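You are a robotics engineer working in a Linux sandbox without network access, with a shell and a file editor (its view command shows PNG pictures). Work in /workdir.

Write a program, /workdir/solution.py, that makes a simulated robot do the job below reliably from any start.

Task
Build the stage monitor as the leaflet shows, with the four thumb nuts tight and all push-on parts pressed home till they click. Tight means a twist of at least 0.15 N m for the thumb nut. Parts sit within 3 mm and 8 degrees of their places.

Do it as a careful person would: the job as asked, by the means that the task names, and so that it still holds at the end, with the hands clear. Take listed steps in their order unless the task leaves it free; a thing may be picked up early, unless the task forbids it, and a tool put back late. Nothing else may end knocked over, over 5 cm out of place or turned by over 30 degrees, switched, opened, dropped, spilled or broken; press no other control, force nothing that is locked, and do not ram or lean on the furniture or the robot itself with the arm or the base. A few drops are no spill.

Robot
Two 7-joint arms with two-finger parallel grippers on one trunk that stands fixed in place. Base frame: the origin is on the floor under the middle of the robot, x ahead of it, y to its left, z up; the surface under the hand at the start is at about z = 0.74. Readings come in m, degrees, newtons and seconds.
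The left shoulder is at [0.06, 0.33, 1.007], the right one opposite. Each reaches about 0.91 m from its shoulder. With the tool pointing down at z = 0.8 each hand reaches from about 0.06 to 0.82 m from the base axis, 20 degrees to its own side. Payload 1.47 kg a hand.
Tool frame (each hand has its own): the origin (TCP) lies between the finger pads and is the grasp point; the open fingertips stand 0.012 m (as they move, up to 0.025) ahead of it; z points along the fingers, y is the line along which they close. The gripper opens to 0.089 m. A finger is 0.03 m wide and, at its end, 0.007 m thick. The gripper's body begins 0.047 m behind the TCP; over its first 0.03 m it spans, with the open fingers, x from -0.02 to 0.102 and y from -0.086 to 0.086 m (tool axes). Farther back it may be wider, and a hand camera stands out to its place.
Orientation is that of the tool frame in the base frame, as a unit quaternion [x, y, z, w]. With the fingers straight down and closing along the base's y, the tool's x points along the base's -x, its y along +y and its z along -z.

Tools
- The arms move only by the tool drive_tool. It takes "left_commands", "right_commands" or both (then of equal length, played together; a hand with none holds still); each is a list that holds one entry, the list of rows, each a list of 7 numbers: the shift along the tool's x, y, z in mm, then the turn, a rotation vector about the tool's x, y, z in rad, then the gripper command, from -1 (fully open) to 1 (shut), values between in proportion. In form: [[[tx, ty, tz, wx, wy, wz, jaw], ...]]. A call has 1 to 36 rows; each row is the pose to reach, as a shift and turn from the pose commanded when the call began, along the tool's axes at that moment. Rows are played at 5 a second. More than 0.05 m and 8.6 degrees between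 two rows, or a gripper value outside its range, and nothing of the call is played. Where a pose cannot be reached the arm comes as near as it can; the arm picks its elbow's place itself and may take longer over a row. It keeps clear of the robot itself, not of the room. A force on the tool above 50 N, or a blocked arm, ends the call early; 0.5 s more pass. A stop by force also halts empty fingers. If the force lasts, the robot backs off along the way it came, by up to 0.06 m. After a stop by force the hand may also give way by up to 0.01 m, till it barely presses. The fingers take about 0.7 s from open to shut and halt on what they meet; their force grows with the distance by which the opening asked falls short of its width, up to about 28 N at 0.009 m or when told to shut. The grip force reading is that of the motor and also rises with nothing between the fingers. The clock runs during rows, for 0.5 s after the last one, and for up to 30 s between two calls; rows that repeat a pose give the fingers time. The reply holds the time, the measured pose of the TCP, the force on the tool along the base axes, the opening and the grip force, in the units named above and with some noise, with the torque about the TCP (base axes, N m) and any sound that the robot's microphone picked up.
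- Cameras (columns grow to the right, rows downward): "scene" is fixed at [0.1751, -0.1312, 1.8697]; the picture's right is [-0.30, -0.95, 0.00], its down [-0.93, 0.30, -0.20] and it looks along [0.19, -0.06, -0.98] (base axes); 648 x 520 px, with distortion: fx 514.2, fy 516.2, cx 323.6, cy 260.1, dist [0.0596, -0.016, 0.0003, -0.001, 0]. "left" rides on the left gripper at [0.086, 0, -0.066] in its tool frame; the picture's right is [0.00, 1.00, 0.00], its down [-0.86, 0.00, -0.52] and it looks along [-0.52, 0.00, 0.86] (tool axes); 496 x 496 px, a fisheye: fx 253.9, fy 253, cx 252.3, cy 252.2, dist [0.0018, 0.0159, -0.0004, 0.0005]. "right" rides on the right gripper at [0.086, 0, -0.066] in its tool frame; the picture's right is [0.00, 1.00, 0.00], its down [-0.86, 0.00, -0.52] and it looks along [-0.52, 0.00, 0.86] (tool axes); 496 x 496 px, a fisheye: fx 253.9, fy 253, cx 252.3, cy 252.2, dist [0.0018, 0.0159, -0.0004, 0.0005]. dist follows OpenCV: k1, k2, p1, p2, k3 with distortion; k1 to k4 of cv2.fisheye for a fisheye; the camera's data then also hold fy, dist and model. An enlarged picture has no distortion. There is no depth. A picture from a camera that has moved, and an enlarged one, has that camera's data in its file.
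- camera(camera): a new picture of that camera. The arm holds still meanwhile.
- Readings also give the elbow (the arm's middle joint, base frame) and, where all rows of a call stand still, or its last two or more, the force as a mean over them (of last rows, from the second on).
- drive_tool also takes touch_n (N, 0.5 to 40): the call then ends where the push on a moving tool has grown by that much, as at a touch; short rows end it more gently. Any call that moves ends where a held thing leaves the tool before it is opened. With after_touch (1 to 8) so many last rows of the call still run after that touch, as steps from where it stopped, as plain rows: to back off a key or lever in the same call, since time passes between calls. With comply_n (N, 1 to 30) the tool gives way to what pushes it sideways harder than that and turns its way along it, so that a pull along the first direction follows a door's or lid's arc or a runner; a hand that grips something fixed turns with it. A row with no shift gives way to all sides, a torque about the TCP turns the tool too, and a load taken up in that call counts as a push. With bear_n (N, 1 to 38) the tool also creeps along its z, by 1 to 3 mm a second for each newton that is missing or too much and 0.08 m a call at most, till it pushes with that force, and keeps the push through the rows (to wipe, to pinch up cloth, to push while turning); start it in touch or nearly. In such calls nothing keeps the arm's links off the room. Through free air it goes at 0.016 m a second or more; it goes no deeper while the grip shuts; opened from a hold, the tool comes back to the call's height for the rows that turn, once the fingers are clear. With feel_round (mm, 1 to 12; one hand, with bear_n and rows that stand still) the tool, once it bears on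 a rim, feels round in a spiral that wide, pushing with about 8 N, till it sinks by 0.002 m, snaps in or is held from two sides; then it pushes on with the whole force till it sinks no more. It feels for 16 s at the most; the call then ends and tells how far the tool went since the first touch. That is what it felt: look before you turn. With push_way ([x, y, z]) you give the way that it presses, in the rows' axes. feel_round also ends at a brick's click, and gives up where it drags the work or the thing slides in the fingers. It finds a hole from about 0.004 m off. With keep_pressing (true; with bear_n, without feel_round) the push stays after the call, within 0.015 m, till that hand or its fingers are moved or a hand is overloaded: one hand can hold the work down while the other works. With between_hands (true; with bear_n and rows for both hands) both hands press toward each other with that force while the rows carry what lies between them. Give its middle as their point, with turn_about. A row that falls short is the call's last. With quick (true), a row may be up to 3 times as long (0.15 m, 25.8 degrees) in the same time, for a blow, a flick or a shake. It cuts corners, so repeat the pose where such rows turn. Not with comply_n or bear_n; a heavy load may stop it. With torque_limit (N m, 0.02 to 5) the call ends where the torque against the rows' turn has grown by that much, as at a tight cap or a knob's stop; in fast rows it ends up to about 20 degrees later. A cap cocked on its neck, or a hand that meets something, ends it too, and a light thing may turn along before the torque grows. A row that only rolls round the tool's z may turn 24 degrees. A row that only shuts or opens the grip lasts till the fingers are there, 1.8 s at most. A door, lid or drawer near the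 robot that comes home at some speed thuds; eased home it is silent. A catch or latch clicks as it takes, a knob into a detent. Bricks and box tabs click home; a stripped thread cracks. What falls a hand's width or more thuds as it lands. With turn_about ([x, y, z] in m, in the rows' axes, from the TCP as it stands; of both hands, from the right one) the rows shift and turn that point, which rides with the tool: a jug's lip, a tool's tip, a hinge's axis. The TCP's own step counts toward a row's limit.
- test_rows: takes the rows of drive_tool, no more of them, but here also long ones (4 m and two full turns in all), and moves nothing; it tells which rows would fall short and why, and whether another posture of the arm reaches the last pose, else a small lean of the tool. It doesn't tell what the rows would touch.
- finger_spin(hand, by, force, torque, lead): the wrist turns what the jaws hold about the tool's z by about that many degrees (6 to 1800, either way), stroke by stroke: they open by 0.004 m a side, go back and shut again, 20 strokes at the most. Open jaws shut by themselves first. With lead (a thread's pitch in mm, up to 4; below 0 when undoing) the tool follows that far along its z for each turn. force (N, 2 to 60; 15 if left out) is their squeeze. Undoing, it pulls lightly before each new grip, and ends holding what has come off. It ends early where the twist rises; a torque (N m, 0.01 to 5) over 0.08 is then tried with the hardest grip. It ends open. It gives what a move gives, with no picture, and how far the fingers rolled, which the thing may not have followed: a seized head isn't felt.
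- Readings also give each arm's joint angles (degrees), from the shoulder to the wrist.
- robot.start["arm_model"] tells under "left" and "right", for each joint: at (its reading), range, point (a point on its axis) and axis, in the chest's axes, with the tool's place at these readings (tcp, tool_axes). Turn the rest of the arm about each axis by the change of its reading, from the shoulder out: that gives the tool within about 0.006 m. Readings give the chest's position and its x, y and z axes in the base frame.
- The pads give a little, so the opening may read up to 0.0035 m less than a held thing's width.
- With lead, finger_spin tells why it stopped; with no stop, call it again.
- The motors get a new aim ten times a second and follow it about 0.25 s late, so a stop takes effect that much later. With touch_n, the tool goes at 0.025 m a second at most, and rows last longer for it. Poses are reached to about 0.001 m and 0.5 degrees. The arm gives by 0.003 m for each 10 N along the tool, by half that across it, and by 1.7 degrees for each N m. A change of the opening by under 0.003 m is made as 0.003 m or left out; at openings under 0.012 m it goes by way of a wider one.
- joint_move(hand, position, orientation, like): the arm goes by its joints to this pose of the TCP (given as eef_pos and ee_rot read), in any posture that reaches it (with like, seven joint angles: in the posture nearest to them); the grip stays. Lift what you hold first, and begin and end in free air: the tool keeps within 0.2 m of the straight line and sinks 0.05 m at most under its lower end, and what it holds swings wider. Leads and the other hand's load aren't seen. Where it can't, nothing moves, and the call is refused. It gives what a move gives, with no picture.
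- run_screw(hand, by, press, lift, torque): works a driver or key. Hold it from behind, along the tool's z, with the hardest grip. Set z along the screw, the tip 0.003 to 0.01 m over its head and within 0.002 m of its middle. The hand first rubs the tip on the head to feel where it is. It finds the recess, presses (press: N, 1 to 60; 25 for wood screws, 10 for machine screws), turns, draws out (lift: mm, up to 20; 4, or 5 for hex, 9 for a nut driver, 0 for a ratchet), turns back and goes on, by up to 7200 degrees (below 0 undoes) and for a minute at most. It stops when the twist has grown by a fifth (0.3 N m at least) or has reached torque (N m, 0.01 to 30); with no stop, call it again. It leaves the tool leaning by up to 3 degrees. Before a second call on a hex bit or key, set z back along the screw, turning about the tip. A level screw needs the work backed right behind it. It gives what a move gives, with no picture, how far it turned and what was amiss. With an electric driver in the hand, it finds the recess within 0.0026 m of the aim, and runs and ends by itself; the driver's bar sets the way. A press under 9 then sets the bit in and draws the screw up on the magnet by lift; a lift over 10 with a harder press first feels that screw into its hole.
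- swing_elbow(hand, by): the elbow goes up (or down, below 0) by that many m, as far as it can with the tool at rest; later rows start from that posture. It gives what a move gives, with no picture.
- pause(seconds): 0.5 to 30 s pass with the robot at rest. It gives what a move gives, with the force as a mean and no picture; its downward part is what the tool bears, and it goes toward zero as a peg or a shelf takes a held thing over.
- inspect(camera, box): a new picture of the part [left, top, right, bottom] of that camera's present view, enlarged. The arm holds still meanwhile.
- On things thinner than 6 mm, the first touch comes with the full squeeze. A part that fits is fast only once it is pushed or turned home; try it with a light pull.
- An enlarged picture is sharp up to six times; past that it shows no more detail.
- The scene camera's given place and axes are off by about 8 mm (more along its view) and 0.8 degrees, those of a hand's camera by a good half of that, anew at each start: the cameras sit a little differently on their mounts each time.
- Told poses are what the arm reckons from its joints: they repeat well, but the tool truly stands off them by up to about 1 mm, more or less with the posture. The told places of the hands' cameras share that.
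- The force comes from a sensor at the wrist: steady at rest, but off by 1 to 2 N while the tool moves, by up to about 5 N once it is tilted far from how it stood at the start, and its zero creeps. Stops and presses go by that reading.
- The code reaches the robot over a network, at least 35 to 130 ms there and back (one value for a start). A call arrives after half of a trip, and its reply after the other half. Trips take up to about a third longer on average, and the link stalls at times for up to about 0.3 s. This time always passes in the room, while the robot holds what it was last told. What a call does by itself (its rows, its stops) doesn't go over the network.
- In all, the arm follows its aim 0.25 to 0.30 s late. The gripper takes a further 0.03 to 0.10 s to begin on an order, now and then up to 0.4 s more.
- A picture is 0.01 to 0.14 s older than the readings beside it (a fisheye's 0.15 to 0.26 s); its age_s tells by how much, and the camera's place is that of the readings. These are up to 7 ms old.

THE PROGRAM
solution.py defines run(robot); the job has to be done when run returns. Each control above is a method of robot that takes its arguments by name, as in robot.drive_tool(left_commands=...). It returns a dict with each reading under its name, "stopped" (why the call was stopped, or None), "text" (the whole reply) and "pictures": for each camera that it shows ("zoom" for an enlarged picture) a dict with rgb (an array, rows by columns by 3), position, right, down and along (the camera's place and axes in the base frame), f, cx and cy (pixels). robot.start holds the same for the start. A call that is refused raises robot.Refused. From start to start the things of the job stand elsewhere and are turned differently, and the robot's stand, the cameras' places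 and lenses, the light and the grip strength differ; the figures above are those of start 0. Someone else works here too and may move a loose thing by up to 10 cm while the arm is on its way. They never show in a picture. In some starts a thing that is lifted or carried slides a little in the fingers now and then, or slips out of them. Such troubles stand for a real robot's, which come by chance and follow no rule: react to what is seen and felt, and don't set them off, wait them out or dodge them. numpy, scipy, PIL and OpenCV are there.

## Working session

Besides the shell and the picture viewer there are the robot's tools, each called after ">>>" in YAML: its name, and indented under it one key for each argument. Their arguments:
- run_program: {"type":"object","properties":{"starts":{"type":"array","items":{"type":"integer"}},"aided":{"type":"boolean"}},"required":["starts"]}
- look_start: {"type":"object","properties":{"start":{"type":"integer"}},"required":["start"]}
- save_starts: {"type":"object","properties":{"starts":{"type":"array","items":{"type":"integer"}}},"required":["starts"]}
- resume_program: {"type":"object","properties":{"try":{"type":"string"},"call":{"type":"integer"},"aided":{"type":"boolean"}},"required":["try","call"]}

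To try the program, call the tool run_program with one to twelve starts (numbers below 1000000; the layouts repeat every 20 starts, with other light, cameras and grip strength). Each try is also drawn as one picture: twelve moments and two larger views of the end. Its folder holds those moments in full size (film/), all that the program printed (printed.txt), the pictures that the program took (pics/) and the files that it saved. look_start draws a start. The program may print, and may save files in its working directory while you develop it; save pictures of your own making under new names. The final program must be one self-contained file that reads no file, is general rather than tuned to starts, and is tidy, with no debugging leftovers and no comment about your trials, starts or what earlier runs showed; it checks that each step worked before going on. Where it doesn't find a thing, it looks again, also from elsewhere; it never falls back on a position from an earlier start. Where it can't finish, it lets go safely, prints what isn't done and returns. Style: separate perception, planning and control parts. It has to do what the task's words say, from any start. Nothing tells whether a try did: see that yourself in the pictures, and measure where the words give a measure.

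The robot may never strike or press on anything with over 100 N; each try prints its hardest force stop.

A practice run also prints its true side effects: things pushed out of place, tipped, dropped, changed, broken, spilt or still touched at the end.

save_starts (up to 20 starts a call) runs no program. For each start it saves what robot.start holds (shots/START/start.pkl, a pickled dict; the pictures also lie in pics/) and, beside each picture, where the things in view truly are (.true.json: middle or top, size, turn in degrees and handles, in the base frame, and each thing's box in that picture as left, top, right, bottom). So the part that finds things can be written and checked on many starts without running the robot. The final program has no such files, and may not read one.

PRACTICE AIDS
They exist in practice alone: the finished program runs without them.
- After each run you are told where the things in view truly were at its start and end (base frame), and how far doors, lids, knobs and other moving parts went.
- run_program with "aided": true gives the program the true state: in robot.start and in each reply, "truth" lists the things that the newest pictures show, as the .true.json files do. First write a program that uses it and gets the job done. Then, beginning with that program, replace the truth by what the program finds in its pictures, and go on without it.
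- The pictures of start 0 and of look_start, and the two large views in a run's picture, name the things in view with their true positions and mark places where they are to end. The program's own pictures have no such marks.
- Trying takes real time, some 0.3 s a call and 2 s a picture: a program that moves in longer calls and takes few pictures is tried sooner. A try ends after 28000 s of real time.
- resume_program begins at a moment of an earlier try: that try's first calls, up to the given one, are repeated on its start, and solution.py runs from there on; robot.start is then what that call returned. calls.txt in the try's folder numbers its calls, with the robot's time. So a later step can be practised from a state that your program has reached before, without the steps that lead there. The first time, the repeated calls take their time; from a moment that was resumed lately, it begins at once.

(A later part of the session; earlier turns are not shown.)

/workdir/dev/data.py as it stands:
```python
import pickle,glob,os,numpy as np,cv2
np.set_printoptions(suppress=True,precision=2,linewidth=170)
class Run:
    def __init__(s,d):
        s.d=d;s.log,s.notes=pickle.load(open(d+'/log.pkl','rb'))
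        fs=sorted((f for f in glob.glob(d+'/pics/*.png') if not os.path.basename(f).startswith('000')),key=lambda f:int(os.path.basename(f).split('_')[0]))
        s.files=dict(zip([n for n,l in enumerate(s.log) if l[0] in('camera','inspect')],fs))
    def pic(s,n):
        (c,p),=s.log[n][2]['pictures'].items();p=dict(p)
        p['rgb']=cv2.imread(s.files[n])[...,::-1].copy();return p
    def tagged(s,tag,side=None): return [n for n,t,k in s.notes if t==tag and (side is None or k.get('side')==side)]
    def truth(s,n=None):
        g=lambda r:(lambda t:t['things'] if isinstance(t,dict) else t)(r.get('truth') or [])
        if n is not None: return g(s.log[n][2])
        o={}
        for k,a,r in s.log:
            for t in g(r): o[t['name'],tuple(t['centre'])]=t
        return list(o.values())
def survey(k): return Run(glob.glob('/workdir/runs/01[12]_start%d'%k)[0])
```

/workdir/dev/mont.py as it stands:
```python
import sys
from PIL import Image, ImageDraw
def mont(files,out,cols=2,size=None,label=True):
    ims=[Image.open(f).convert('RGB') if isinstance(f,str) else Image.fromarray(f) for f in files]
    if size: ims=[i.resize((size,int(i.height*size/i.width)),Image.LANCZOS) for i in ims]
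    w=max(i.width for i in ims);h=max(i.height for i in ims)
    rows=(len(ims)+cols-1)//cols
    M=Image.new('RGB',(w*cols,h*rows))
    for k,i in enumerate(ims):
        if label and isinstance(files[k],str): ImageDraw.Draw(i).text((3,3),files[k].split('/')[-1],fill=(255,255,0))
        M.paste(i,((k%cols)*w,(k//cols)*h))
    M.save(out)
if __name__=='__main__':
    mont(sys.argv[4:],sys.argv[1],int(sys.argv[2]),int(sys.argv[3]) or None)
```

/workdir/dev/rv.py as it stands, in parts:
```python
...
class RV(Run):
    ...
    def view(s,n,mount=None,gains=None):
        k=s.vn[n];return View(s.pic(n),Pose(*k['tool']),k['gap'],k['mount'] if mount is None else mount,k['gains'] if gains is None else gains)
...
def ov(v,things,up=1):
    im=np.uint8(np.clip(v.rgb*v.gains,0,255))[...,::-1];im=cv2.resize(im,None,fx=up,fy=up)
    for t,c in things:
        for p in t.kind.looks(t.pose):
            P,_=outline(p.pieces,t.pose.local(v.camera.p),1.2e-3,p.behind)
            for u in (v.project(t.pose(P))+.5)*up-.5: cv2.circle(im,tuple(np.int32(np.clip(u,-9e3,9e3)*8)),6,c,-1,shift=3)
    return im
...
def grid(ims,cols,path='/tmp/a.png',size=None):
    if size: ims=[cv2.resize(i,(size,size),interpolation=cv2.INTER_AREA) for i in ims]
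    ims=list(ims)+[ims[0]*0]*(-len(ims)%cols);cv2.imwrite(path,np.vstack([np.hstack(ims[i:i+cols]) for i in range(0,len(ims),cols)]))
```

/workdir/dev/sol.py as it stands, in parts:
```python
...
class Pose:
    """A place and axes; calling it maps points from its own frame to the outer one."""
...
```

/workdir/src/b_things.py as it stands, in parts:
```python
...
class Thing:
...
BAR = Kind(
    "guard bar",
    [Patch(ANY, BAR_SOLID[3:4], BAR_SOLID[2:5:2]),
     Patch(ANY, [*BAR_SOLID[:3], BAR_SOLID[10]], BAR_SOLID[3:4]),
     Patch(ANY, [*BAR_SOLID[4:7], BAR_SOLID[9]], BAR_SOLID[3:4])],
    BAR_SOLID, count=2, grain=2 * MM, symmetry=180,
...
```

```bash
cd /workdir; cat src/f_scout.py src/c3_bench.py; sed -n 400,471p src/d2_plan.py
```

```text
# ======================================================================================
# The job
# ======================================================================================

class Scout:
    """Sends the hands' cameras round the table to find what is on it."""

    # In the base frame: x, y, the tool's heading and the hand.
    OVERVIEWS = [(0.5, -0.25, 180, "right"), (0.45, -0.2, -90, "right"), (0.5, 0.1, 180, "left"),
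                 (0.45, -0.5, 180, "right")]
    # Over the cabinet: the way along it, the tool's heading and its height.
    CALIBRATION_VIEWS = [(0, 180, 1.05), (-0.07, -90, 0.98), (0.05, 0, 1.05), (0.07, 90, 0.98),
                         (-0.05, -135, 1.0)]
    # From a tray's middle: ahead, away from the cabinet, the tool's heading and its height.
    TRAY_VIEWS = [(0, 0.03, 180, 1.05), (0, 0, 0, 1.0), (-0.1, 0.15, 180, 1.0),
                  (0.1, 0.15, 180, 1.0), (0.14, -0.1, 180, 1.0), (-0.14, -0.1, 90, 1.0),
                  (0, 0, -90, 0.96)]
    # From the cabinet's middle: ahead, to the left and the tool's heading.
    CABINET_VIEWS = [(0, 0, 180), (0, 0, 0), (-0.15, -0.07, 180), (-0.15, 0.07, 180),
                     (0.15, -0.05, -90), (0.15, 0.05, 90)]
    MOST_VAIN_ROUNDS = 3

    def __init__(self, crew):
        self.crew, self.bench = crew, crew.bench
        self.calibrated = set()
        self.leads = []  # places where parts have gone missing, the latest first
        self.vain_rounds = Counter()  # by kind, how often it has looked everywhere without success

    def get_bearings(self):
        """Finds the cabinet, calibrates both cameras on it, and finds the trays and the parts."""
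        for side in TRAYS:
            if side not in self.calibrated:
                if not self.calibrated:
                    self.find_cabinet()
                self.calibrate(side)
                self.survey_tray(SEARCH_ORDER, side, self.TRAY_VIEWS[0], thorough=False)
        self.find(SEARCH_ORDER)

    def find_cabinet(self):
        bench = self.bench
        for x, y, heading, side in self.OVERVIEWS:
            centre = np.array([x, y, CABINET_TOP])
            camera = self.crew.look_at(centre, heading, 1.1, side)
            if camera is None:
                continue
            guesses = match(CABINET, camera.wide, centre, 0.22, 0.2 if bench.built else 0.35)
            poses = [guess.pose for guess in guesses[:4]]
            if poses and not self.calibrated:
                bench.cabinet, bench.area = poses[0], Thing(WORK_AREA, poses[0])
                return
            poses = [pose for pose in poses if abs(wrap(pose.heading - bench.cabinet.heading)) < 60]
            if poses and bench.sight_cabinet(camera.wide, bench.cabinet.p, guesses=poses):
                return
        raise Mishap("the cabinet is not to be seen")

    def calibrate(self, side):
        """Learns how the camera sits on its mount, and where the cabinet is, from several sides."""
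        bench, hand, wides, views = self.bench, self.crew.call(side), [], []
        hand.set_gap(0)
        hand.camera.mount = np.zeros(6)
        for along, heading, height in self.CALIBRATION_VIEWS:
            if camera := self.crew.look_at(bench.cabinet((0, along, 0)), heading, height, side):
                if not wides:
                    camera.gains = camera.wide.gains = colour_gains(camera.wide, bench.cabinet)
                wides.append(camera.wide)
                views += [camera.zoom(bench.cabinet((0, y, 0)), 0.11) for y in (-0.075, 0.075)]
        spread = 2 * MM if self.calibrated else 10 * MM
        mount, cabinet, support = calibrate(views, bench.cabinet, spread)
        if np.median(support) < 0.4:
            self.calibrated.clear()
            raise Mishap(f"the {side} camera does not show the cabinet clearly")
        hand.camera.mount, bench.cabinet = mount, cabinet
        bench.leaflet = bench.leaflet or find_leaflet(wides, cabinet)
        self.calibrated.add(side)

    def find(self, kinds):
        """Looks for the missing parts of these kinds where they were lost, and then all round."""
        bench = self.bench
        kinds = [kind for kind in kinds if self.vain_rounds[kind] < self.MOST_VAIN_ROUNDS]
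        if bench.last_seen is not None:
            self.leads, bench.last_seen = [bench.last_seen, *self.leads[:1]], None
        for lead, heading in itertools.product(self.leads, (180, 0)):
            if self.lacks(kinds):
                level = bench.level(lead)
                self.survey(kinds, np.r_[lead[:2], level], heading, level + 0.25)
        # After a round in vain, the parts that are at hand are used up before the next one.
        urgent = [kind for kind in kinds if not (self.vain_rounds[kind] and bench.of_kind(kind))]
        self.look_all_round(urgent)
        self.vain_rounds.update(filter(bench.missing, urgent))
        bench.phantoms.clear()
        if not self.lacks(kinds):
            self.leads = []

    def lacks(self, kinds, side=None):
        return any(self.bench.missing(kind) for kind in kinds if side in (None, kind.side))

    def look_all_round(self, kinds):
        """Searches the whole table till nothing is missing, the likeliest places first."""
        views = self.TRAY_VIEWS if self.leads else [*self.TRAY_VIEWS[1:], self.TRAY_VIEWS[0]]
        skipped = []
        for side, view in itertools.product(TRAYS, views):
            if self.lacks(kinds, side):
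                self.survey_tray(kinds, side, view)
            else:
                skipped.append((side, view))
        for x, y, heading in self.CABINET_VIEWS:
            if self.lacks(kinds):
                target = self.bench.cabinet((x, y, 0))
                self.survey(kinds, np.r_[target[:2], self.bench.level(target)], heading, 1.05)
        for side, view in skipped:
            if self.lacks(kinds):
                self.survey_tray(kinds, side, view)

    def survey_tray(self, kinds, side, view, thorough=True):
        bench, outward = self.bench, 1 if side == "left" else -1
        ahead, away, heading, height = view
        tray = bench.trays.get(TRAYS[side])
        middle = tray.pose.p if tray else bench.area.pose((0, 0.3 * outward, 0))
        target = np.array([middle[0] + ahead, middle[1] + away * outward, TRAY_FLOOR])
        if camera := self.crew.look_at(target, heading, height, side):
            if tray is None or view is self.TRAY_VIEWS[0]:
                bench.find_tray(camera, TRAYS[side], middle)
            self.search(kinds, camera, target, thorough)

    def survey(self, kinds, target, heading, height):
        if camera := self.crew.look_at(target, heading, height):
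            self.search(kinds, camera, target, thorough=True)

    def search(self, kinds, camera, target, thorough):
        """Searches the camera's view round the target for missing parts of these kinds.

        A thorough search also takes in the cabinet's top and things that have tumbled.
        Parts of other kinds are noted where they are plain to see.
        """
        bench = self.bench
        near_cabinet = np.linalg.norm((target - bench.cabinet.p)[:2]) < 0.25
        bench.check(camera)
        for kind in SEARCH_ORDER:
            sought = thorough and kind in kinds
            if sought or kind.side == camera.side:
                bench.search(camera, kind, np.r_[target[:2], TRAY_FLOOR], sought)
            if sought and kind.circle and bench.missing(kind):
                bench.search_leaning(camera, kind, target)
            if sought and near_cabinet:
                bench.search(camera, kind, bench.cabinet.at_height(CABINET_TOP).p, sought)
            if sought and near_cabinet and kind is BAR and bench.missing(kind):
                bench.search_walls(camera)
        doubts, bench.doubts, wide = bench.doubts, [], camera.wide
        for doubt in sorted(doubts, key=lambda doubt: -doubt.support):
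            if (doubt.kind in kinds and bench.missing(doubt.kind)
                    and not any(clash(doubt, thing, wide) for thing in bench.loose)):
                self.study(doubt, wide)

    def study(self, doubt, wide):
        """Takes in a thing that one view suggests, if close looks from three sides bear it out."""
        cameras = (camera for camera in self.crew.look_round(doubt.middle)
                   if not self.bench.hides(doubt, camera.wide))
        views = [camera.close_up(doubt) for camera in itertools.islice(cameras, 3)]
        fits = triangulate(doubt, views, self.bench.level(doubt.middle)) if views else [doubt]
        thing = next((fit for fit in fits if not self.bench.has_at(fit.kind, fit.middle)), fits[0])
        if thing.support > thing.kind.least_support + self.caution(thing):
            self.bench.admit(thing, wide)
        else:
            self.bench.phantoms.append(replace(doubt, support=0))

    def caution(self, thing):
        """The extra support that a tumbled shiny part needs, as glints can look like one.

        It is less near where the part was lost, and after each search that was in vain.
        But any straight edge looks much like a bar that stands.
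        """
        if not (thing.has_tumbled and thing.kind.shiny):
            return 0
        distances = [np.linalg.norm((thing.middle - lead)[:2]) for lead in self.leads]
        extra = np.interp(min(distances, default=np.inf), (0.06, 0.15), (0.07, 0.19))
        stands = thing.kind is BAR and abs(thing.pose.axis[2]) > 0.7
        return max(extra - 0.08 * self.vain_rounds[thing.kind], 0.1 * stands)

    def confirm(self, kind, place):
        """Whether a look from one side or another shows the part in its seat."""
        for _ in range(2):
            sighted = False
            for camera in itertools.islice(self.crew.look_round(self.bench.seat(place).p), 3):
                sighted |= self.bench.sight_cabinet(camera.wide, self.bench.seat(place).p)
                if self.bench.shows_seated(camera, kind, place):
                    return True
            if sighted:
                break
            self.find_cabinet()
        return False


class Camera:
    """The camera of one hand, with what has been learnt about its mount and its colours."""

    def __init__(self, robot, side):
        self.robot, self.side = robot, side
        self.mount, self.gains = np.zeros(6), np.ones(3)
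        self.wide = None

    def glance(self, tool, gap):
        picture = self.robot.camera(camera=self.side)["pictures"][self.side]
        self.wide = View(picture, tool, gap, self.mount, self.gains)
        return self.wide

    def zoom(self, point, half):
        """An enlarged view of a ball round the point, from where the last glance was taken."""
        wide, edge = self.wide, len(self.wide.rgb)
        seen = wide.camera.local(point)
        pixels = wide.pixels(seen + ring(half / MM, 0) @ turn_onto(UP, unit(seen)).T)
        radius = np.clip(np.ptp(pixels, axis=0).max() / 2, 0.07 * edge, 0.36 * edge)
        centre = np.clip((pixels.min(0) + pixels.max(0)) / 2, radius, edge - radius)
        box = [int(value) for value in (*(centre - radius), *(centre + radius))]
        picture = self.robot.inspect(camera=self.side, box=box)["pictures"]["zoom"]
        return View(picture, wide.tool, wide.gap, self.mount, self.gains)

    def close_up(self, thing):
        return self.zoom(thing.middle, thing.kind.size + 0.015)


FAINT_SUPPORT, AMPLE_SUPPORT = 0.35, 0.75


def clash(a, b, view):
    """Whether two things lay claim to the same spot of a picture."""
    def within(thing, other):
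        core = view.project(thing.pose(thing.kind.core))
        return any(beyond_hull(view.project(piece), core) < 0 for piece in other.pieces)

    return (a.kind is b.kind or a.kind.size <= b.kind.size) and within(a, b) or (
        (a.kind is b.kind or b.kind.size < a.kind.size) and within(b, a))


class Bench:
    """What is known of the table: the cabinet, the leaflet, the trays and the parts."""

    def __init__(self):
        self.cabinet, self.leaflet, self.area = None, None, None
        self.cabinet_lost = False  # the last look did not show it where it was
        self.trays = {}
        self.loose = []
        self.doubts = []  # loose things that are still to be seen from other sides
        self.phantoms = []  # what other sides did not bear out
        self.built = []  # the kind and seat of each part that is in place
        self.last_seen = None  # where the part that was last worked on was, as far as is known

    def seat(self, place):
        return self.cabinet @ Pose(np.array(place) * MM)

    @property
    def fitted(self):
        return [Thing(kind, self.seat(place)) for kind, place in self.built]

    @property
    def tall(self):
        return [Thing(CABINET, self.cabinet), *filter(None, [self.leaflet])]

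    def pieces(self, without=None):
        if self.cabinet is None:
            return []
        things = [*self.tall, *self.trays.values(), *self.loose, *self.fitted]
        return [self.area.pose(KEEP_OUT),
                *(piece for thing in things if thing is not without for piece in thing.pieces)]

    def of_kind(self, kind):
        return [thing for thing in self.loose if thing.kind is kind]

    def has_at(self, kind, point):
        """Whether a part of the kind is known to be at that point."""
        return any(thing.kind is kind and np.linalg.norm(thing.middle - point) < 8 * MM
                   for thing in self.loose + self.fitted)

    def missing(self, kind):
        return kind.count - sum(thing.kind is kind for thing in self.loose + self.fitted)

    def forget(self, thing):
        self.loose = [other for other in self.loose if other is not thing]

    def distrust(self, thing):
        """Forgets a thing that could not be taken; the next search passes over an unlikely one."""
        self.forget(thing)
        if thing.has_tumbled:
            self.phantoms.append(replace(thing, support=0))

    def level(self, point):
        """The height of the surface under a point."""
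        if Thing(CABINET, self.cabinet).covers(point):
            return CABINET_TOP
        tray = self.trays.get(TRAYS["left" if self.cabinet.local(point)[1] > 0 else "right"])
        return TRAY_FLOOR if tray is None or tray.covers(point) else TABLE

    def sight_cabinet(self, view, point, in_front=(), guesses=()):
        """Takes the cabinet's pose anew, so that it agrees with this camera round the point.

        It is looked for near where it was and at the guesses. Tells whether the view bears it out.
        """
        was = Pose(self.cabinet.at_height(CABINET_TOP).p, turn_z(self.cabinet.heading))
        hiding = [was.local(piece) for thing in (*self.fitted, *in_front) for piece in thing.pieces]
        patches = [replace(patch, behind=hiding) for patch in CABINET.patches]
        kind = replace(CABINET, patches=patches)

        def fit(pose, shift, spin, reach):
            return adjust(Thing(kind, pose), [view], Pose(pose(was.local(point))),
                          (shift, shift, 1, 0, 0, spin), reach * MM)

        def better(now, start, margin):
            moved = fit(fit(start, 8, 3, 16).pose, 4, 2, 5)
            return moved if moved.support > now.support + margin else now

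        now = better(fit(was, 2, 0.5, 3), was, 0.03)
        if now.support < 0.8:
            for start in [*guesses, *map(was.shifted, ring(14, 0, count=6))]:
                now = better(now, start, 0.12)
        self.cabinet_lost = now.support < 0.5
        if not self.cabinet_lost:
            self.cabinet = now.pose
        return not self.cabinet_lost

    def shows_seated(self, camera, kind, place):
        """Whether a close view shows the part straight in its seat, if not yet home."""
        seat = self.seat(place)
        view = camera.close_up(Thing(kind, seat))
        starts = [Thing(kind.seated, seat.shifted(UP * rise))
                  for rise in np.arange(0, kind.play + 5 * MM, 2.5 * MM)]
        fits = [adjust(start, [view], Pose(start.middle), (2, 2, 1.5, 1, 1, 1), 4 * MM)
                for start in starts]

        def offset(thing):
            return seat.local(thing.middle) - kind.middle

        fit = max(fits, key=lambda thing: thing.support - np.hypot(*offset(thing)[:2]) / 0.02)
        return (fit.support > kind.least_support and fit.tilt < 6
                and np.hypot(*offset(fit)[:2]) < 3.5 * MM and offset(fit)[2] < kind.play + MM)

    def hides(self, thing, view):
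        """Whether something large stands between the thing and the camera."""
        ray = np.linspace(thing.middle, view.camera.p, 80)
        return any(other.covers(ray[ray[:, 2] < other.top[2]]).any() for other in self.tall
                   if other.kind is LEAFLET or thing.middle[2] < CABINET_TOP - 0.03)

    def in_plain_view(self, thing, view):
        """Whether the thing is in the work area, near enough, and hidden by nothing large."""
        middle, seen = thing.middle, view.camera.local(thing.middle)
        return (self.area.covers(middle) and not self.hides(thing, view)
                and angle_between(middle - view.camera.p, -UP) < 48
                and view.frames(view.pixels(seen)) and view.unhidden(seen, 0.01))

    def find_tray(self, camera, kind, centre):
        guesses = match(kind, camera.wide, np.r_[centre[:2], TABLE], 0.14, 0.3)[:3]
        if guesses:
            view = camera.close_up(guesses[0])
            tray = best(refine(guess, [view], 0.008, rise=0.5) for guess in guesses)
            if tray.support > 0.25:
                self.trays[kind] = tray

    def check(self, camera):
        """Forgets the loose things that are no longer where they were."""
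        for thing in self.loose:
            if self.in_plain_view(thing, camera.wide):
                now = refine(thing, [camera.close_up(thing)], 4 * MM, rise=1)
                if now.support < 0.5 * thing.support:
                    self.forget(thing)

    def search_racks(self, camera):
        """A bar can only stand upright in its rack."""
        for tray in self.trays.values():
            for seat in tray.kind.seats:
                guess = Thing(BAR, tray.pose @ Pose(np.array(seat) * MM))
                if self.missing(BAR) and self.in_plain_view(guess, camera.wide):
                    view = camera.close_up(guess)
                    thing = best(refine(Thing(BAR, guess.pose @ Pose((0, aside * MM, 0))), [view],
                                        2 * MM, rise=1) for aside in (0, -2, 2, -4, 4))
                    if thing.support > 0.6:
                        self.admit(thing, camera.wide)

    def search_walls(self, camera):
        """A bar that has fallen may stand against the cabinet, either way up."""
        foot, guesses = self.cabinet.at_height(TABLE), []
        for across, along in enumerate((foot.heading + 90, foot.heading)):
            for guess in match(BAR, camera.wide, foot.p, 0.18, 0.3, PROPPED, along):
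                nearest = abs(foot.local(guess.pose(BAR.corners))[:, across]).min()
                if (abs(nearest - CABINET.corners[:, across].max()) < 5 * MM
                        and self.in_plain_view(guess, camera.wide)):
                    guesses.append(guess)
        fits = [fit for guess in sorted(guesses, key=lambda guess: -guess.support)[:3]
                for fit in identify(guess, camera.close_up(guess), TABLE, PROPPED)]
        if fits and best(fits).support > BAR.least_support:
            self.doubts.append(best(fits))

    def search_leaning(self, camera, kind, centre):
        """A plate that has fallen may rest on other things at any height and slope."""
        for poses in match_circle(kind, camera.wide, centre):
            guesses = [Thing(kind, pose) for pose in poses]
            if self.in_plain_view(guesses[0], camera.wide):
                view = camera.close_up(guesses[0])
                thing = best(adjust(guess, [view], Pose(guess.middle), (8, 8, 15, 10, 10, 10),
                                    10 * MM) for guess in guesses)
                if thing.support > FAINT_SUPPORT:
                    self.doubts.append(thing)

    def search(self, camera, kind, centre, thorough):
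        """Looks for missing things of the kind on the level of centre, in the squares round it."""
        if kind is BAR:
            self.search_racks(camera)
        if not self.missing(kind):
            return
        half, wide, rests = 0.125, camera.wide, [*kind.rests, *kind.tumbles * thorough]
        guesses = [guess for x, y in itertools.product((-half, half), repeat=2)
                   for guess in match(kind, wide, centre + (x, y, 0), half, 0.3, rests)]
        on_top = centre[2] > CABINET_TOP - 0.01
        looks, tried, faint = self.missing(kind) + 5, [], []
        for guess in sorted(guesses, key=lambda guess: -guess.support):
            if len(tried) == looks or not self.missing(kind):
                break
            known = [thing for thing in self.loose + self.fitted + self.phantoms
                     if thing.kind is kind or thing.support > AMPLE_SUPPORT
                     and (thing.kind.size < 0.05 or not on_top)]
            level = self.level(guess.pose(kind.core))
            if ((level == CABINET_TOP) == on_top and self.in_plain_view(guess, wide)
                    and not any(clash(guess, other, wide) for other in known + tried)):
                tried.append(guess)
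                for thing in identify(guess, camera.close_up(guess), level, rests)[:1]:
                    if thing.support > AMPLE_SUPPORT and not thorough:
                        self.admit(thing, wide)
                    elif thing.support > FAINT_SUPPORT:
                        faint.append(thing)
        self.doubts += sorted(faint, key=lambda thing: -thing.support)[:self.missing(kind) + 1]

    def admit(self, thing, view):
        """Takes the thing in, in place of any that explain the same spot less well."""
        rivals = [other for other in self.loose if clash(thing, other, view)]
        rivals += [other for other in self.fitted if other.kind is not GASKET
                   and np.linalg.norm(other.middle - thing.middle) < 8 * MM]
        if self.missing(thing.kind) and all(thing.support > one.support + 0.1 for one in rivals):
            self.loose = [other for other in self.loose if other not in rivals] + [thing]



        def cost(stance):
            may_roll_off = kind is BAR and abs(stance.tool.R[:, 0] @ seat.R[:, 0]) > 0.75
            return stance.cost + 1.5 * (stance.side != side) + 3 * may_roll_off + self.whim()

        return min(found, key=cost)

    def route(self, side, start, joints, goal, goal_joints, shape):
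        """Poses that carry the shape from start to goal, low but clear of everything between.

        The way bows toward the shoulder as far as the arm's reach needs.
        """
        arm = self.arms[side]
        count = 3 * int(max(np.linalg.norm(goal.p - start.p) / 0.03,
                            np.linalg.norm(goal_joints - joints) / 6) + 2) + 1
        postures = np.linspace(joints, goal_joints, count)
        turns = arm.forward(postures)[1]
        turns[[0, -1]] = start.R, goal.R
        relief = Relief([piece for piece in self.bench.pieces() if piece[:, 2].max() < 1.1])
        bulge = np.outer(np.sin(np.linspace(0, np.pi, count)), arm.inward(goal.p))

        def bowed(bow):
            places = np.linspace(start.p, goal.p, count) + bow * bulge
            lifts = relief.lifts(list(map(Pose, places, turns)), shape)[-1] + 0.018
            places[:, 2] = arch_over(places[:, 2] + np.maximum(lifts, 0))
            return places[::3]

        def shortfalls(places):
            return np.isinf(arm.strain(arm.solve(places, turns[::3], postures[::3]))).sum()

        places = bowed(0)
        if shortfalls(places):
            places = min(map(bowed, np.arange(0, 0.17, 0.04)), key=shortfalls)
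        corners = [start, *map(Pose, places, turns[::3]), goal]
        return [pose for a, b in zip(corners, corners[1:]) for pose in line(a, b, 0.04)]

    def gate(self, side, pose, gap):
        """A reachable pose like this one, high enough to swing to, and its joint angles."""
        arm = self.arms[side]
        pose = pose.shifted(UP * max(SWING_HEIGHT - pose(hand_shape(gap))[:, 2].min(), 0))
        inward = arm.inward(pose.p)
        found = arm.easiest([pose.shifted(inward * step) for step in np.arange(0, 0.2, 0.025)])
        if found is None:
            raise Mishap(f"the {side} hand cannot get there")
        return found

    def parking(self, side):
        """The poses and joint angles by which a hand gets out of the other one's way.

        It is drawn in first and turned outward only then, so that it sweeps no wide arc.
        """
        arm, middle = self.arms[side], self.bench.cabinet.p[1] if self.bench.cabinet else -0.2
        drawn_in = Pose((0.3, middle - 0.43 * arm.mirror, 1.05), facing(180))
        pose, joints = self.gate(side, drawn_in, 0)
        angle = PARKING_ANGLE + arm.mirror * bearing(pose.p - arm.shoulder)
        if angle < 5:
            return [(pose, joints)]
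        turned = np.r_[joints[0] - angle, joints[1:]]
        (place,), (axes,), _, _ = arm.forward(turned[None])
        return [(pose, joints), (Pose(place, axes), turned)]

    def vantage(self, side, target, heading, height):
        """A pose that looks down on the target, leaning if need be, and its joints; or None."""
        arm, R = self.arms[side], facing(heading)
        axis = np.cross(UP, arm.inward(target))
        leans = [turn(axis * np.radians(lean)) for lean in range(0, 41, 8)]
        poses = [Pose(target, lean @ R) @ Pose((-0.02, 0, (target[2] - height) / lean[2, 2]))
                 for lean in leans]
        lifts = Relief(self.bench.pieces()).lifts(poses, hand_shape(0, FULL_GAP))[-1]
        return arm.easiest([pose for pose, lift in zip(poses, lifts) if lift < -0.03])
```

```bash
cd /workdir; cat dev/rv.py; cat /tmp/s.sh; cat /tmp/x.py; cat dev/drop_bar.py; ls runs/026_start218 runs/026_start218/film
```

```text
from data import *
from sol import *
import sol
from mont import mont
KINDS={k.name:k for k in [*LEAFLET_ORDER,*TRAYS.values(),CABINET]}
class RV(Run):
    def __init__(s,d):
        super().__init__(d if '/' in d else '/workdir/runs/'+d);s.vn={n:k for n,t,k in s.notes if t=='view'};s.adj=[(n,k) for n,t,k in s.notes if t=='adjust']
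    def view(s,n,mount=None,gains=None):
        k=s.vn[n];return View(s.pic(n),Pose(*k['tool']),k['gap'],k['mount'] if mount is None else mount,k['gains'] if gains is None else gains)
    def state(s,n):
        st=[k for m,t,k in s.notes if t=='state' and m<=n][-1];return st
    def bench(s,n):
        st=s.state(n);b=Bench();b.cabinet=Pose(*st['cab']);b.area=Thing(WORK_AREA,Pose(*st.get('area',st['cab'])));b.leaflet=st.get('leaflet') and Thing(LEAFLET,Pose(*st['leaflet']));b.built=[(KINDS[n],p) for n,p in st['built']]
        for n,p,R,su in st['things']:
            t=Thing(KINDS[n],Pose(p,R),su)
            if 'tray' in n: b.trays[t.kind]=t
            else: b.loose.append(t)
        return b
    def planner(s,b): return Planner({h:Arm(s.log[0][2],h) for h in('left','right')},b)
def ov(v,things,up=1):
    im=np.uint8(np.clip(v.rgb*v.gains,0,255))[...,::-1];im=cv2.resize(im,None,fx=up,fy=up)
    for t,c in things:
        for p in t.kind.looks(t.pose):
            P,_=outline(p.pieces,t.pose.local(v.camera.p),1.2e-3,p.behind)
            for u in (v.project(t.pose(P))+.5)*up-.5: cv2.circle(im,tuple(np.int32(np.clip(u,-9e3,9e3)*8)),6,c,-1,shift=3)
    return im
def showadj(r,n,who=None,up=1):
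    out=[]
    for m,k in r.adj:
        if m==n and (who is None or who==k['who']):
            K=KINDS[k['kind']];out.append(ov(r.view(k['views'][-1]),[(Thing(K,Pose(*k['a'])),(0,0,255)),(Thing(K,Pose(*k['b'])),(0,255,0))],up))
    return out
def grid(ims,cols,path='/tmp/a.png',size=None):
    if size: ims=[cv2.resize(i,(size,size),interpolation=cv2.INTER_AREA) for i in ims]
    ims=list(ims)+[ims[0]*0]*(-len(ims)%cols);cv2.imwrite(path,np.vstack([np.hstack(ims[i:i+cols]) for i in range(0,len(ims),cols)]))
for s in "$@"; do echo "--- $s"; grep -a '^# ' runs/${RUN}_start$s/log.txt | awk '/==== guard bar/{f=1} f' | grep -a 'DROPPED\|study\|PICK\|>>\|STEP\|ALL ROUND\|BUG\|OUT OF\|SETDOWN\|wall' | grep -av 'on purpose' | sed 's/guard bar //g; s/^# //' | cut -c1-150; done
Builder.TRIES=10;WALL=3600;NDROP=2;Scout.MOST_VAIN_ROUNDS=2
PLAN=[GASKET,WOOFER,NUT,BAR]

# ---------------------------------------------------------------- dev: forced drops of bars
_B=dict(armed=False,n=Counter(),rng=None)
_insert=Carrier.insert
def _insert2(c,place):
    if _B['rng'] is None: _B['rng']=np.random.default_rng(int(abs(Logged.me.start['left_eef_pos'][0]*1e4+Logged.me.start['right_eef_pos'][1]*1e7)))
    if c.load.kind is BAR and _B['n'][place]<NDROP and _tm.time()-Logged.me.w0<WALL-600:
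        _B['n'][place]+=1;_B['armed']=c
    return _insert(c,place)
Carrier.insert=_insert2
_follow=Hand.follow
def _follow2(h,poses):
    c,_B['armed']=_B['armed'],False
    if not c: return _follow(h,poses)
    load,rng=c.load,_B['rng'];ys=np.array([c.bench.cabinet.local((p@load.held)(BAR.middle))[1] for p in poses])
    y=rng.uniform(.155,.2) if rng.random()<.55 else rng.uniform(.05,.155)
    cut=min(int(np.argmin(abs(ys-y)))+1,len(poses)-1);cut=max(cut,3);poses=poses[:cut+1]
    steps=[h.aim.inverse()@p for p in poses];jaw=float(np.clip(1-2*(load.move.grip.width+.006)/FULL_GAP,-1,1))
    rows=[[*(s.p/MM).tolist(),*Rotation.from_matrix(s.R).as_rotvec().tolist(),1. if i<cut-1 else jaw] for i,s in enumerate(steps)]
    h.order('drive_tool',poses[-1],**{h.side+'_commands':[rows]})
    h.drive([h.aim]*2)
    say('DROPPED',_td(load.thing),'row',cut,'y %.0f'%(y*1e3),'gap %.1f'%(h.gap*1e3))
    raise Mishap('dropped on purpose')
Hand.follow=_follow2
def _build(s):
    if not s.persist("looking round",s.scout.get_bearings): return
    for step in [st for st in s.to_do if st[0] in PLAN]:
        if _tm.time()-Logged.me.w0>WALL: return say('OUT OF TIME')
        t=Logged.me.t
        if s.persist(step[0].name,s.fit,*step): s.to_do.remove(step);say('STEP OK',step[0].name,'%.0f'%(Logged.me.t-t))
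        else: return say('STEP FAILED',step[0].name,'%.0f'%(Logged.me.t-t))
Builder.build=_build
_search=Scout.search
def _search2(s,*a,**k):
    if _tm.time()-Logged.me.w0>WALL+200: Scout.MOST_VAIN_ROUNDS=0;raise Mishap('out of time')
    return _search(s,*a,**k)
Scout.search=_search2
_all=Scout.look_all_round
def _all2(s,kinds):
    if s.bench.built and s.lacks(kinds): say('ALL ROUND')
    return _all(s,kinds)
Scout.look_all_round=_all2
runs/026_start218:
calls.txt
film
film.png
log.pkl
log.txt
pics
printed.txt
solution.py

runs/026_start218/film:
00_0s.png
01_47s.png
02_72s.png
03_113s.png
04_146s.png
05_208s.png
06_395s.png
07_648s.png
08_890s.png
09_1299s.png
10_1538s.png
11_1800s.png
```

```bash
cd /workdir; RUN=026 bash /tmp/s.sh 218 211 215 | grep -v 'Not done' | cut -c1-220 | tail -120
```

```text
--- 218
PICK l [515 -16 771] t0 c1.7(g0.2 p0.0 u1.4) gap20 h-180/-180 t0/0 lift0.0
DROPPED [489 -216 899] t0 s1.00 row 12 y 60 gap 0.0
study [732 -337 757] t133 s0.73 [380, 390, 394] -> [757 -327 756] t120 s0.51 | ['[751 -330 770] t133 s0.50'] 18.4s
PICK l [516 -58 771] t0 c4.2(g1.6 p1.3 u1.2) gap16 h180/-180 t0/0 lift0.0
DROPPED [508 -105 885] t0 s1.00 row 3 y 170 gap 0.0
study [512 -83 762] t22 s0.73 [435, 439, 443] -> [512 -86 771] t15 s0.59 | ['[513 -84 762] t15 s0.56'] 16.8s
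study [486 -197 851] t72 s0.73 [447, 451, 455] -> [487 -198 850] t75 s0.72 | ['[485 -198 857] t99 s0.48'] 18.7s
>> guard bar: no hand can get a grip on it
ALL ROUND
study [435 85 762] t129 s0.50 [523, 527, 531] -> [441 76 760] t53 s0.36 | ['[414 82 758] t43 s0.32'] 18.3s
study [514 -83 761] t22 s0.67 [552, 556, 560] -> [513 -86 772] t15 s0.57 | ['[513 -84 763] t16 s0.56'] 12.8s
study [761 -194 757] t133 s0.62 [564, 568, 572] -> [781 -214 760] t118 s0.55 | ['[792 -177 750] t97 s0.51'] 15.5s
>> guard bar: no hand can get a grip on it
>> guard bar: out of time
>> guard bar: no hand can get a grip on it
>> guard bar: it is nowhere to be seen
>> guard bar: it is nowhere to be seen
>> guard bar: it is nowhere to be seen
>> guard bar: it is nowhere to be seen
STEP FAILED 730
wall 4015 sim 1800 calls 575
--- 211
PICK l [457 59 771] t0 c0.6(g0.2 p0.0 u0.3) gap20 h-5/0 t0/0 lift0.0
DROPPED [447 -40 899] t0 s1.00 row 9 y 57 gap 0.0
PICK l [461 100 771] t0 c1.2(g0.2 p0.2 u0.7) gap20 h-5/0 t0/0 lift0.0
DROPPED [439 -118 899] t0 s1.00 row 10 y 56 gap 0.0
study [441 -103 851] t70 s0.71 [462, 466, 470] -> [441 -104 851] t75 s0.80 | ['[441 -103 857] t79 s0.62'] 18.7s
PICK l [441 -104 851] t75 c5.1(g3.9 p0.6 u0.6) gap22 h-90/-90 t3/22 lift0.0
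SETDOWN [469.0 203.4 752.8]
>> guard bar: the left hand's move ended early: stopped in row 3 (left hand): the held thing left the tool; the commanded pose is now the measured one
study [442 -97 851] t70 s0.74 [515, 519, 523] -> [442 -98 851] t76 s0.73 | ['[441 -98 857] t76 s0.56'] 19.3s
PICK l [442 -98 851] t76 c5.5(g3.4 p2.0 u0.0) gap22 h-96/-90 t4/22 lift0.0
SETDOWN [469.0 203.4 752.8]
>> guard bar: the left hand's move ended early: stopped in row 3 (left hand): the held thing left the tool; the commanded pose is now the measured one
study [441 -99 851] t71 s0.71 [570, 574, 578] -> [441 -100 850] t78 s0.72 | ['[440 -105 858] t136 s0.55'] 15.1s
>> guard bar: no hand can get a grip on it
>> guard bar: out of time
>> guard bar: no hand can get a grip on it
>> guard bar: it is nowhere to be seen
>> guard bar: it is nowhere to be seen
>> guard bar: it is nowhere to be seen
STEP FAILED 554
wall 3884 sim 1675 calls 583
--- 215
PICK l [452 -89 771] t0 c2.4(g1.2 p0.0 u1.1) gap20 h176/-179 t12/12 lift1.9
DROPPED [450 -132 872] t0 s1.00 row 3 y 199 gap 0.0
PICK l [456 -48 771] t0 c2.5(g1.2 p0.1 u1.1) gap20 h-4/1 t12/12 lift1.9
DROPPED [441 -216 902] t1 s1.00 row 11 y 108 gap 0.0
study [436 -203 851] t70 s0.66 [506, 510, 514] -> [436 -203 850] t76 s0.72 | ['[436 -204 857] t76 s0.51'] 19.0s
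PICK l [436 -203 850] t76 c0.0(g1.5 p5.7 u0.0) gap20 h-5/0 t0/45 lift0.0
STEP OK 374
>> guard bar: no hand can get a grip on it
study [329 -341 763] t180 s0.75 [607, 617, 621] -> [327 -340 762] t6 s0.43 | ['[324 -324 785] t7 s0.42'] 18.2s
>> guard bar: no hand can get a grip on it
>> guard bar: no hand can get a grip on it
>> guard bar: no hand can get a grip on it
>> guard bar: out of time
>> guard bar: it is nowhere to be seen
>> guard bar: it is nowhere to be seen
>> guard bar: it is nowhere to be seen
>> guard bar: it is nowhere to be seen
>> guard bar: it is nowhere to be seen
STEP FAILED 348
wall 3877 sim 1867 calls 696
```

```bash
cd /workdir; cat > /tmp/v1.py <<'E'
from rv import *
ims=[]
for d,ns in (('026_start218',[447,451,455,435]),('026_start211',[462,466,470,570])):
    r=RV(d)
    for n,t,k in r.notes:
        if t=='study' and k['views'][0] in ns[:1]+ns[3:]:
            b=Thing(BAR,Pose(*k['b'][:2])) if not isinstance(k['b'],dict) else None
            for m in k['views'][:3 if k['views'][0]==ns[0] else 1]: ims.append(ov(r.view(m),[(b,(0,255,0))]))
grid(ims,4,size=480)
E
cd dev; ./py /tmp/v1.py; grep -n "BAR = " -A32 ../src/b_things.py; grep -n "def bar_" -A25 ../src/b_things.py | head -80
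```

```text
288:BAR = Kind(
289-    "guard bar",
290-    [Patch(ANY, BAR_SOLID[3:4], BAR_SOLID[2:5:2]),
291-     Patch(ANY, [*BAR_SOLID[:3], BAR_SOLID[10]], BAR_SOLID[3:4]),
292-     Patch(ANY, [*BAR_SOLID[4:7], BAR_SOLID[9]], BAR_SOLID[3:4])],
293-    BAR_SOLID, count=2, grain=2 * MM, symmetry=180,
294-    lying=[Patch(GLEAM, bent_bar(2.7, 3), slack=2), Patch(ANY, BAR_SOLID[7:], BAR_SOLID[:7], 1.3)],
295-    rests=[(94, 0), (110, 0)], tumbles=[(70, 0), (130, 0)], least_support=0.5, shiny=True,
296-    hold=(30, 0, 41), headings=(0, 180), width=10 * MM, depth=7 * MM,
297-    seats=[(0, 39, -11), (0, 85, -11)], entry=11 * MM, leeway=6 * MM, proud=1.5 * MM,
298-    press_gap=0, side="left")
299-
300-PROPPED = [(0, 0), (25, 0), (155, 0), (180, 0)]  # how a bar may stand against a wall
301-
302-FUSE_CAP, FUSE_STEM = drum((8.5, 18.2), (8.5, 32)), drum((3, 0), (5, 3), (5, 18.2))
303-FUSE = Kind(
304-    "fuse", [Patch(RED, [FUSE_CAP]), Patch(ANY, [FUSE_STEM], [drum((9.5, 17.2), (9.5, 32))])],
305-    [FUSE_CAP, FUSE_STEM], rests=[(0, 1), (88, 0)], tumbles=[(60, 0), (110, 0), (180, 0)],
306-    least_support=0.62, hold=(0, 0, 25), width=17 * MM, seats=[(-66, -14, -18)],
307-    entry=18 * MM, leeway=10 * MM, proud=6.5 * MM, press_gap=0)
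308-
309-KNOB_SOLID = [drum((11.5, 0), (11.5, 16.3))]
310-KNOB = Kind(
311-    "level knob",
312-    [Patch(PALE, [ring(11.4, 16.3)], side=1), Patch(ANY, KNOB_SOLID),
313-     *(Patch(ANY, [ring(radius, 0)], side=-1) for radius in (11.4, 3.3))],
314-    KNOB_SOLID, mouth=(2.5, 4.5), shiny=True,
315-    hold=(0, 0, 10), width=23 * MM, depth=5 * MM, seats=[(0, -124, 2)],
316-    entry=10.5 * MM, leeway=4 * MM, proud=1.5 * MM, press_gap=0)
317-
318-BUMPER_SOLID = [drum((11.1, 0), (11, 8.5), (10.7, 13.3), (4, 16))]
319-BUMPER = Kind(
320-    "bumper", [Patch(DARK, BUMPER_SOLID)], BUMPER_SOLID, count=4, mouth=(3.2, 5.8),
```

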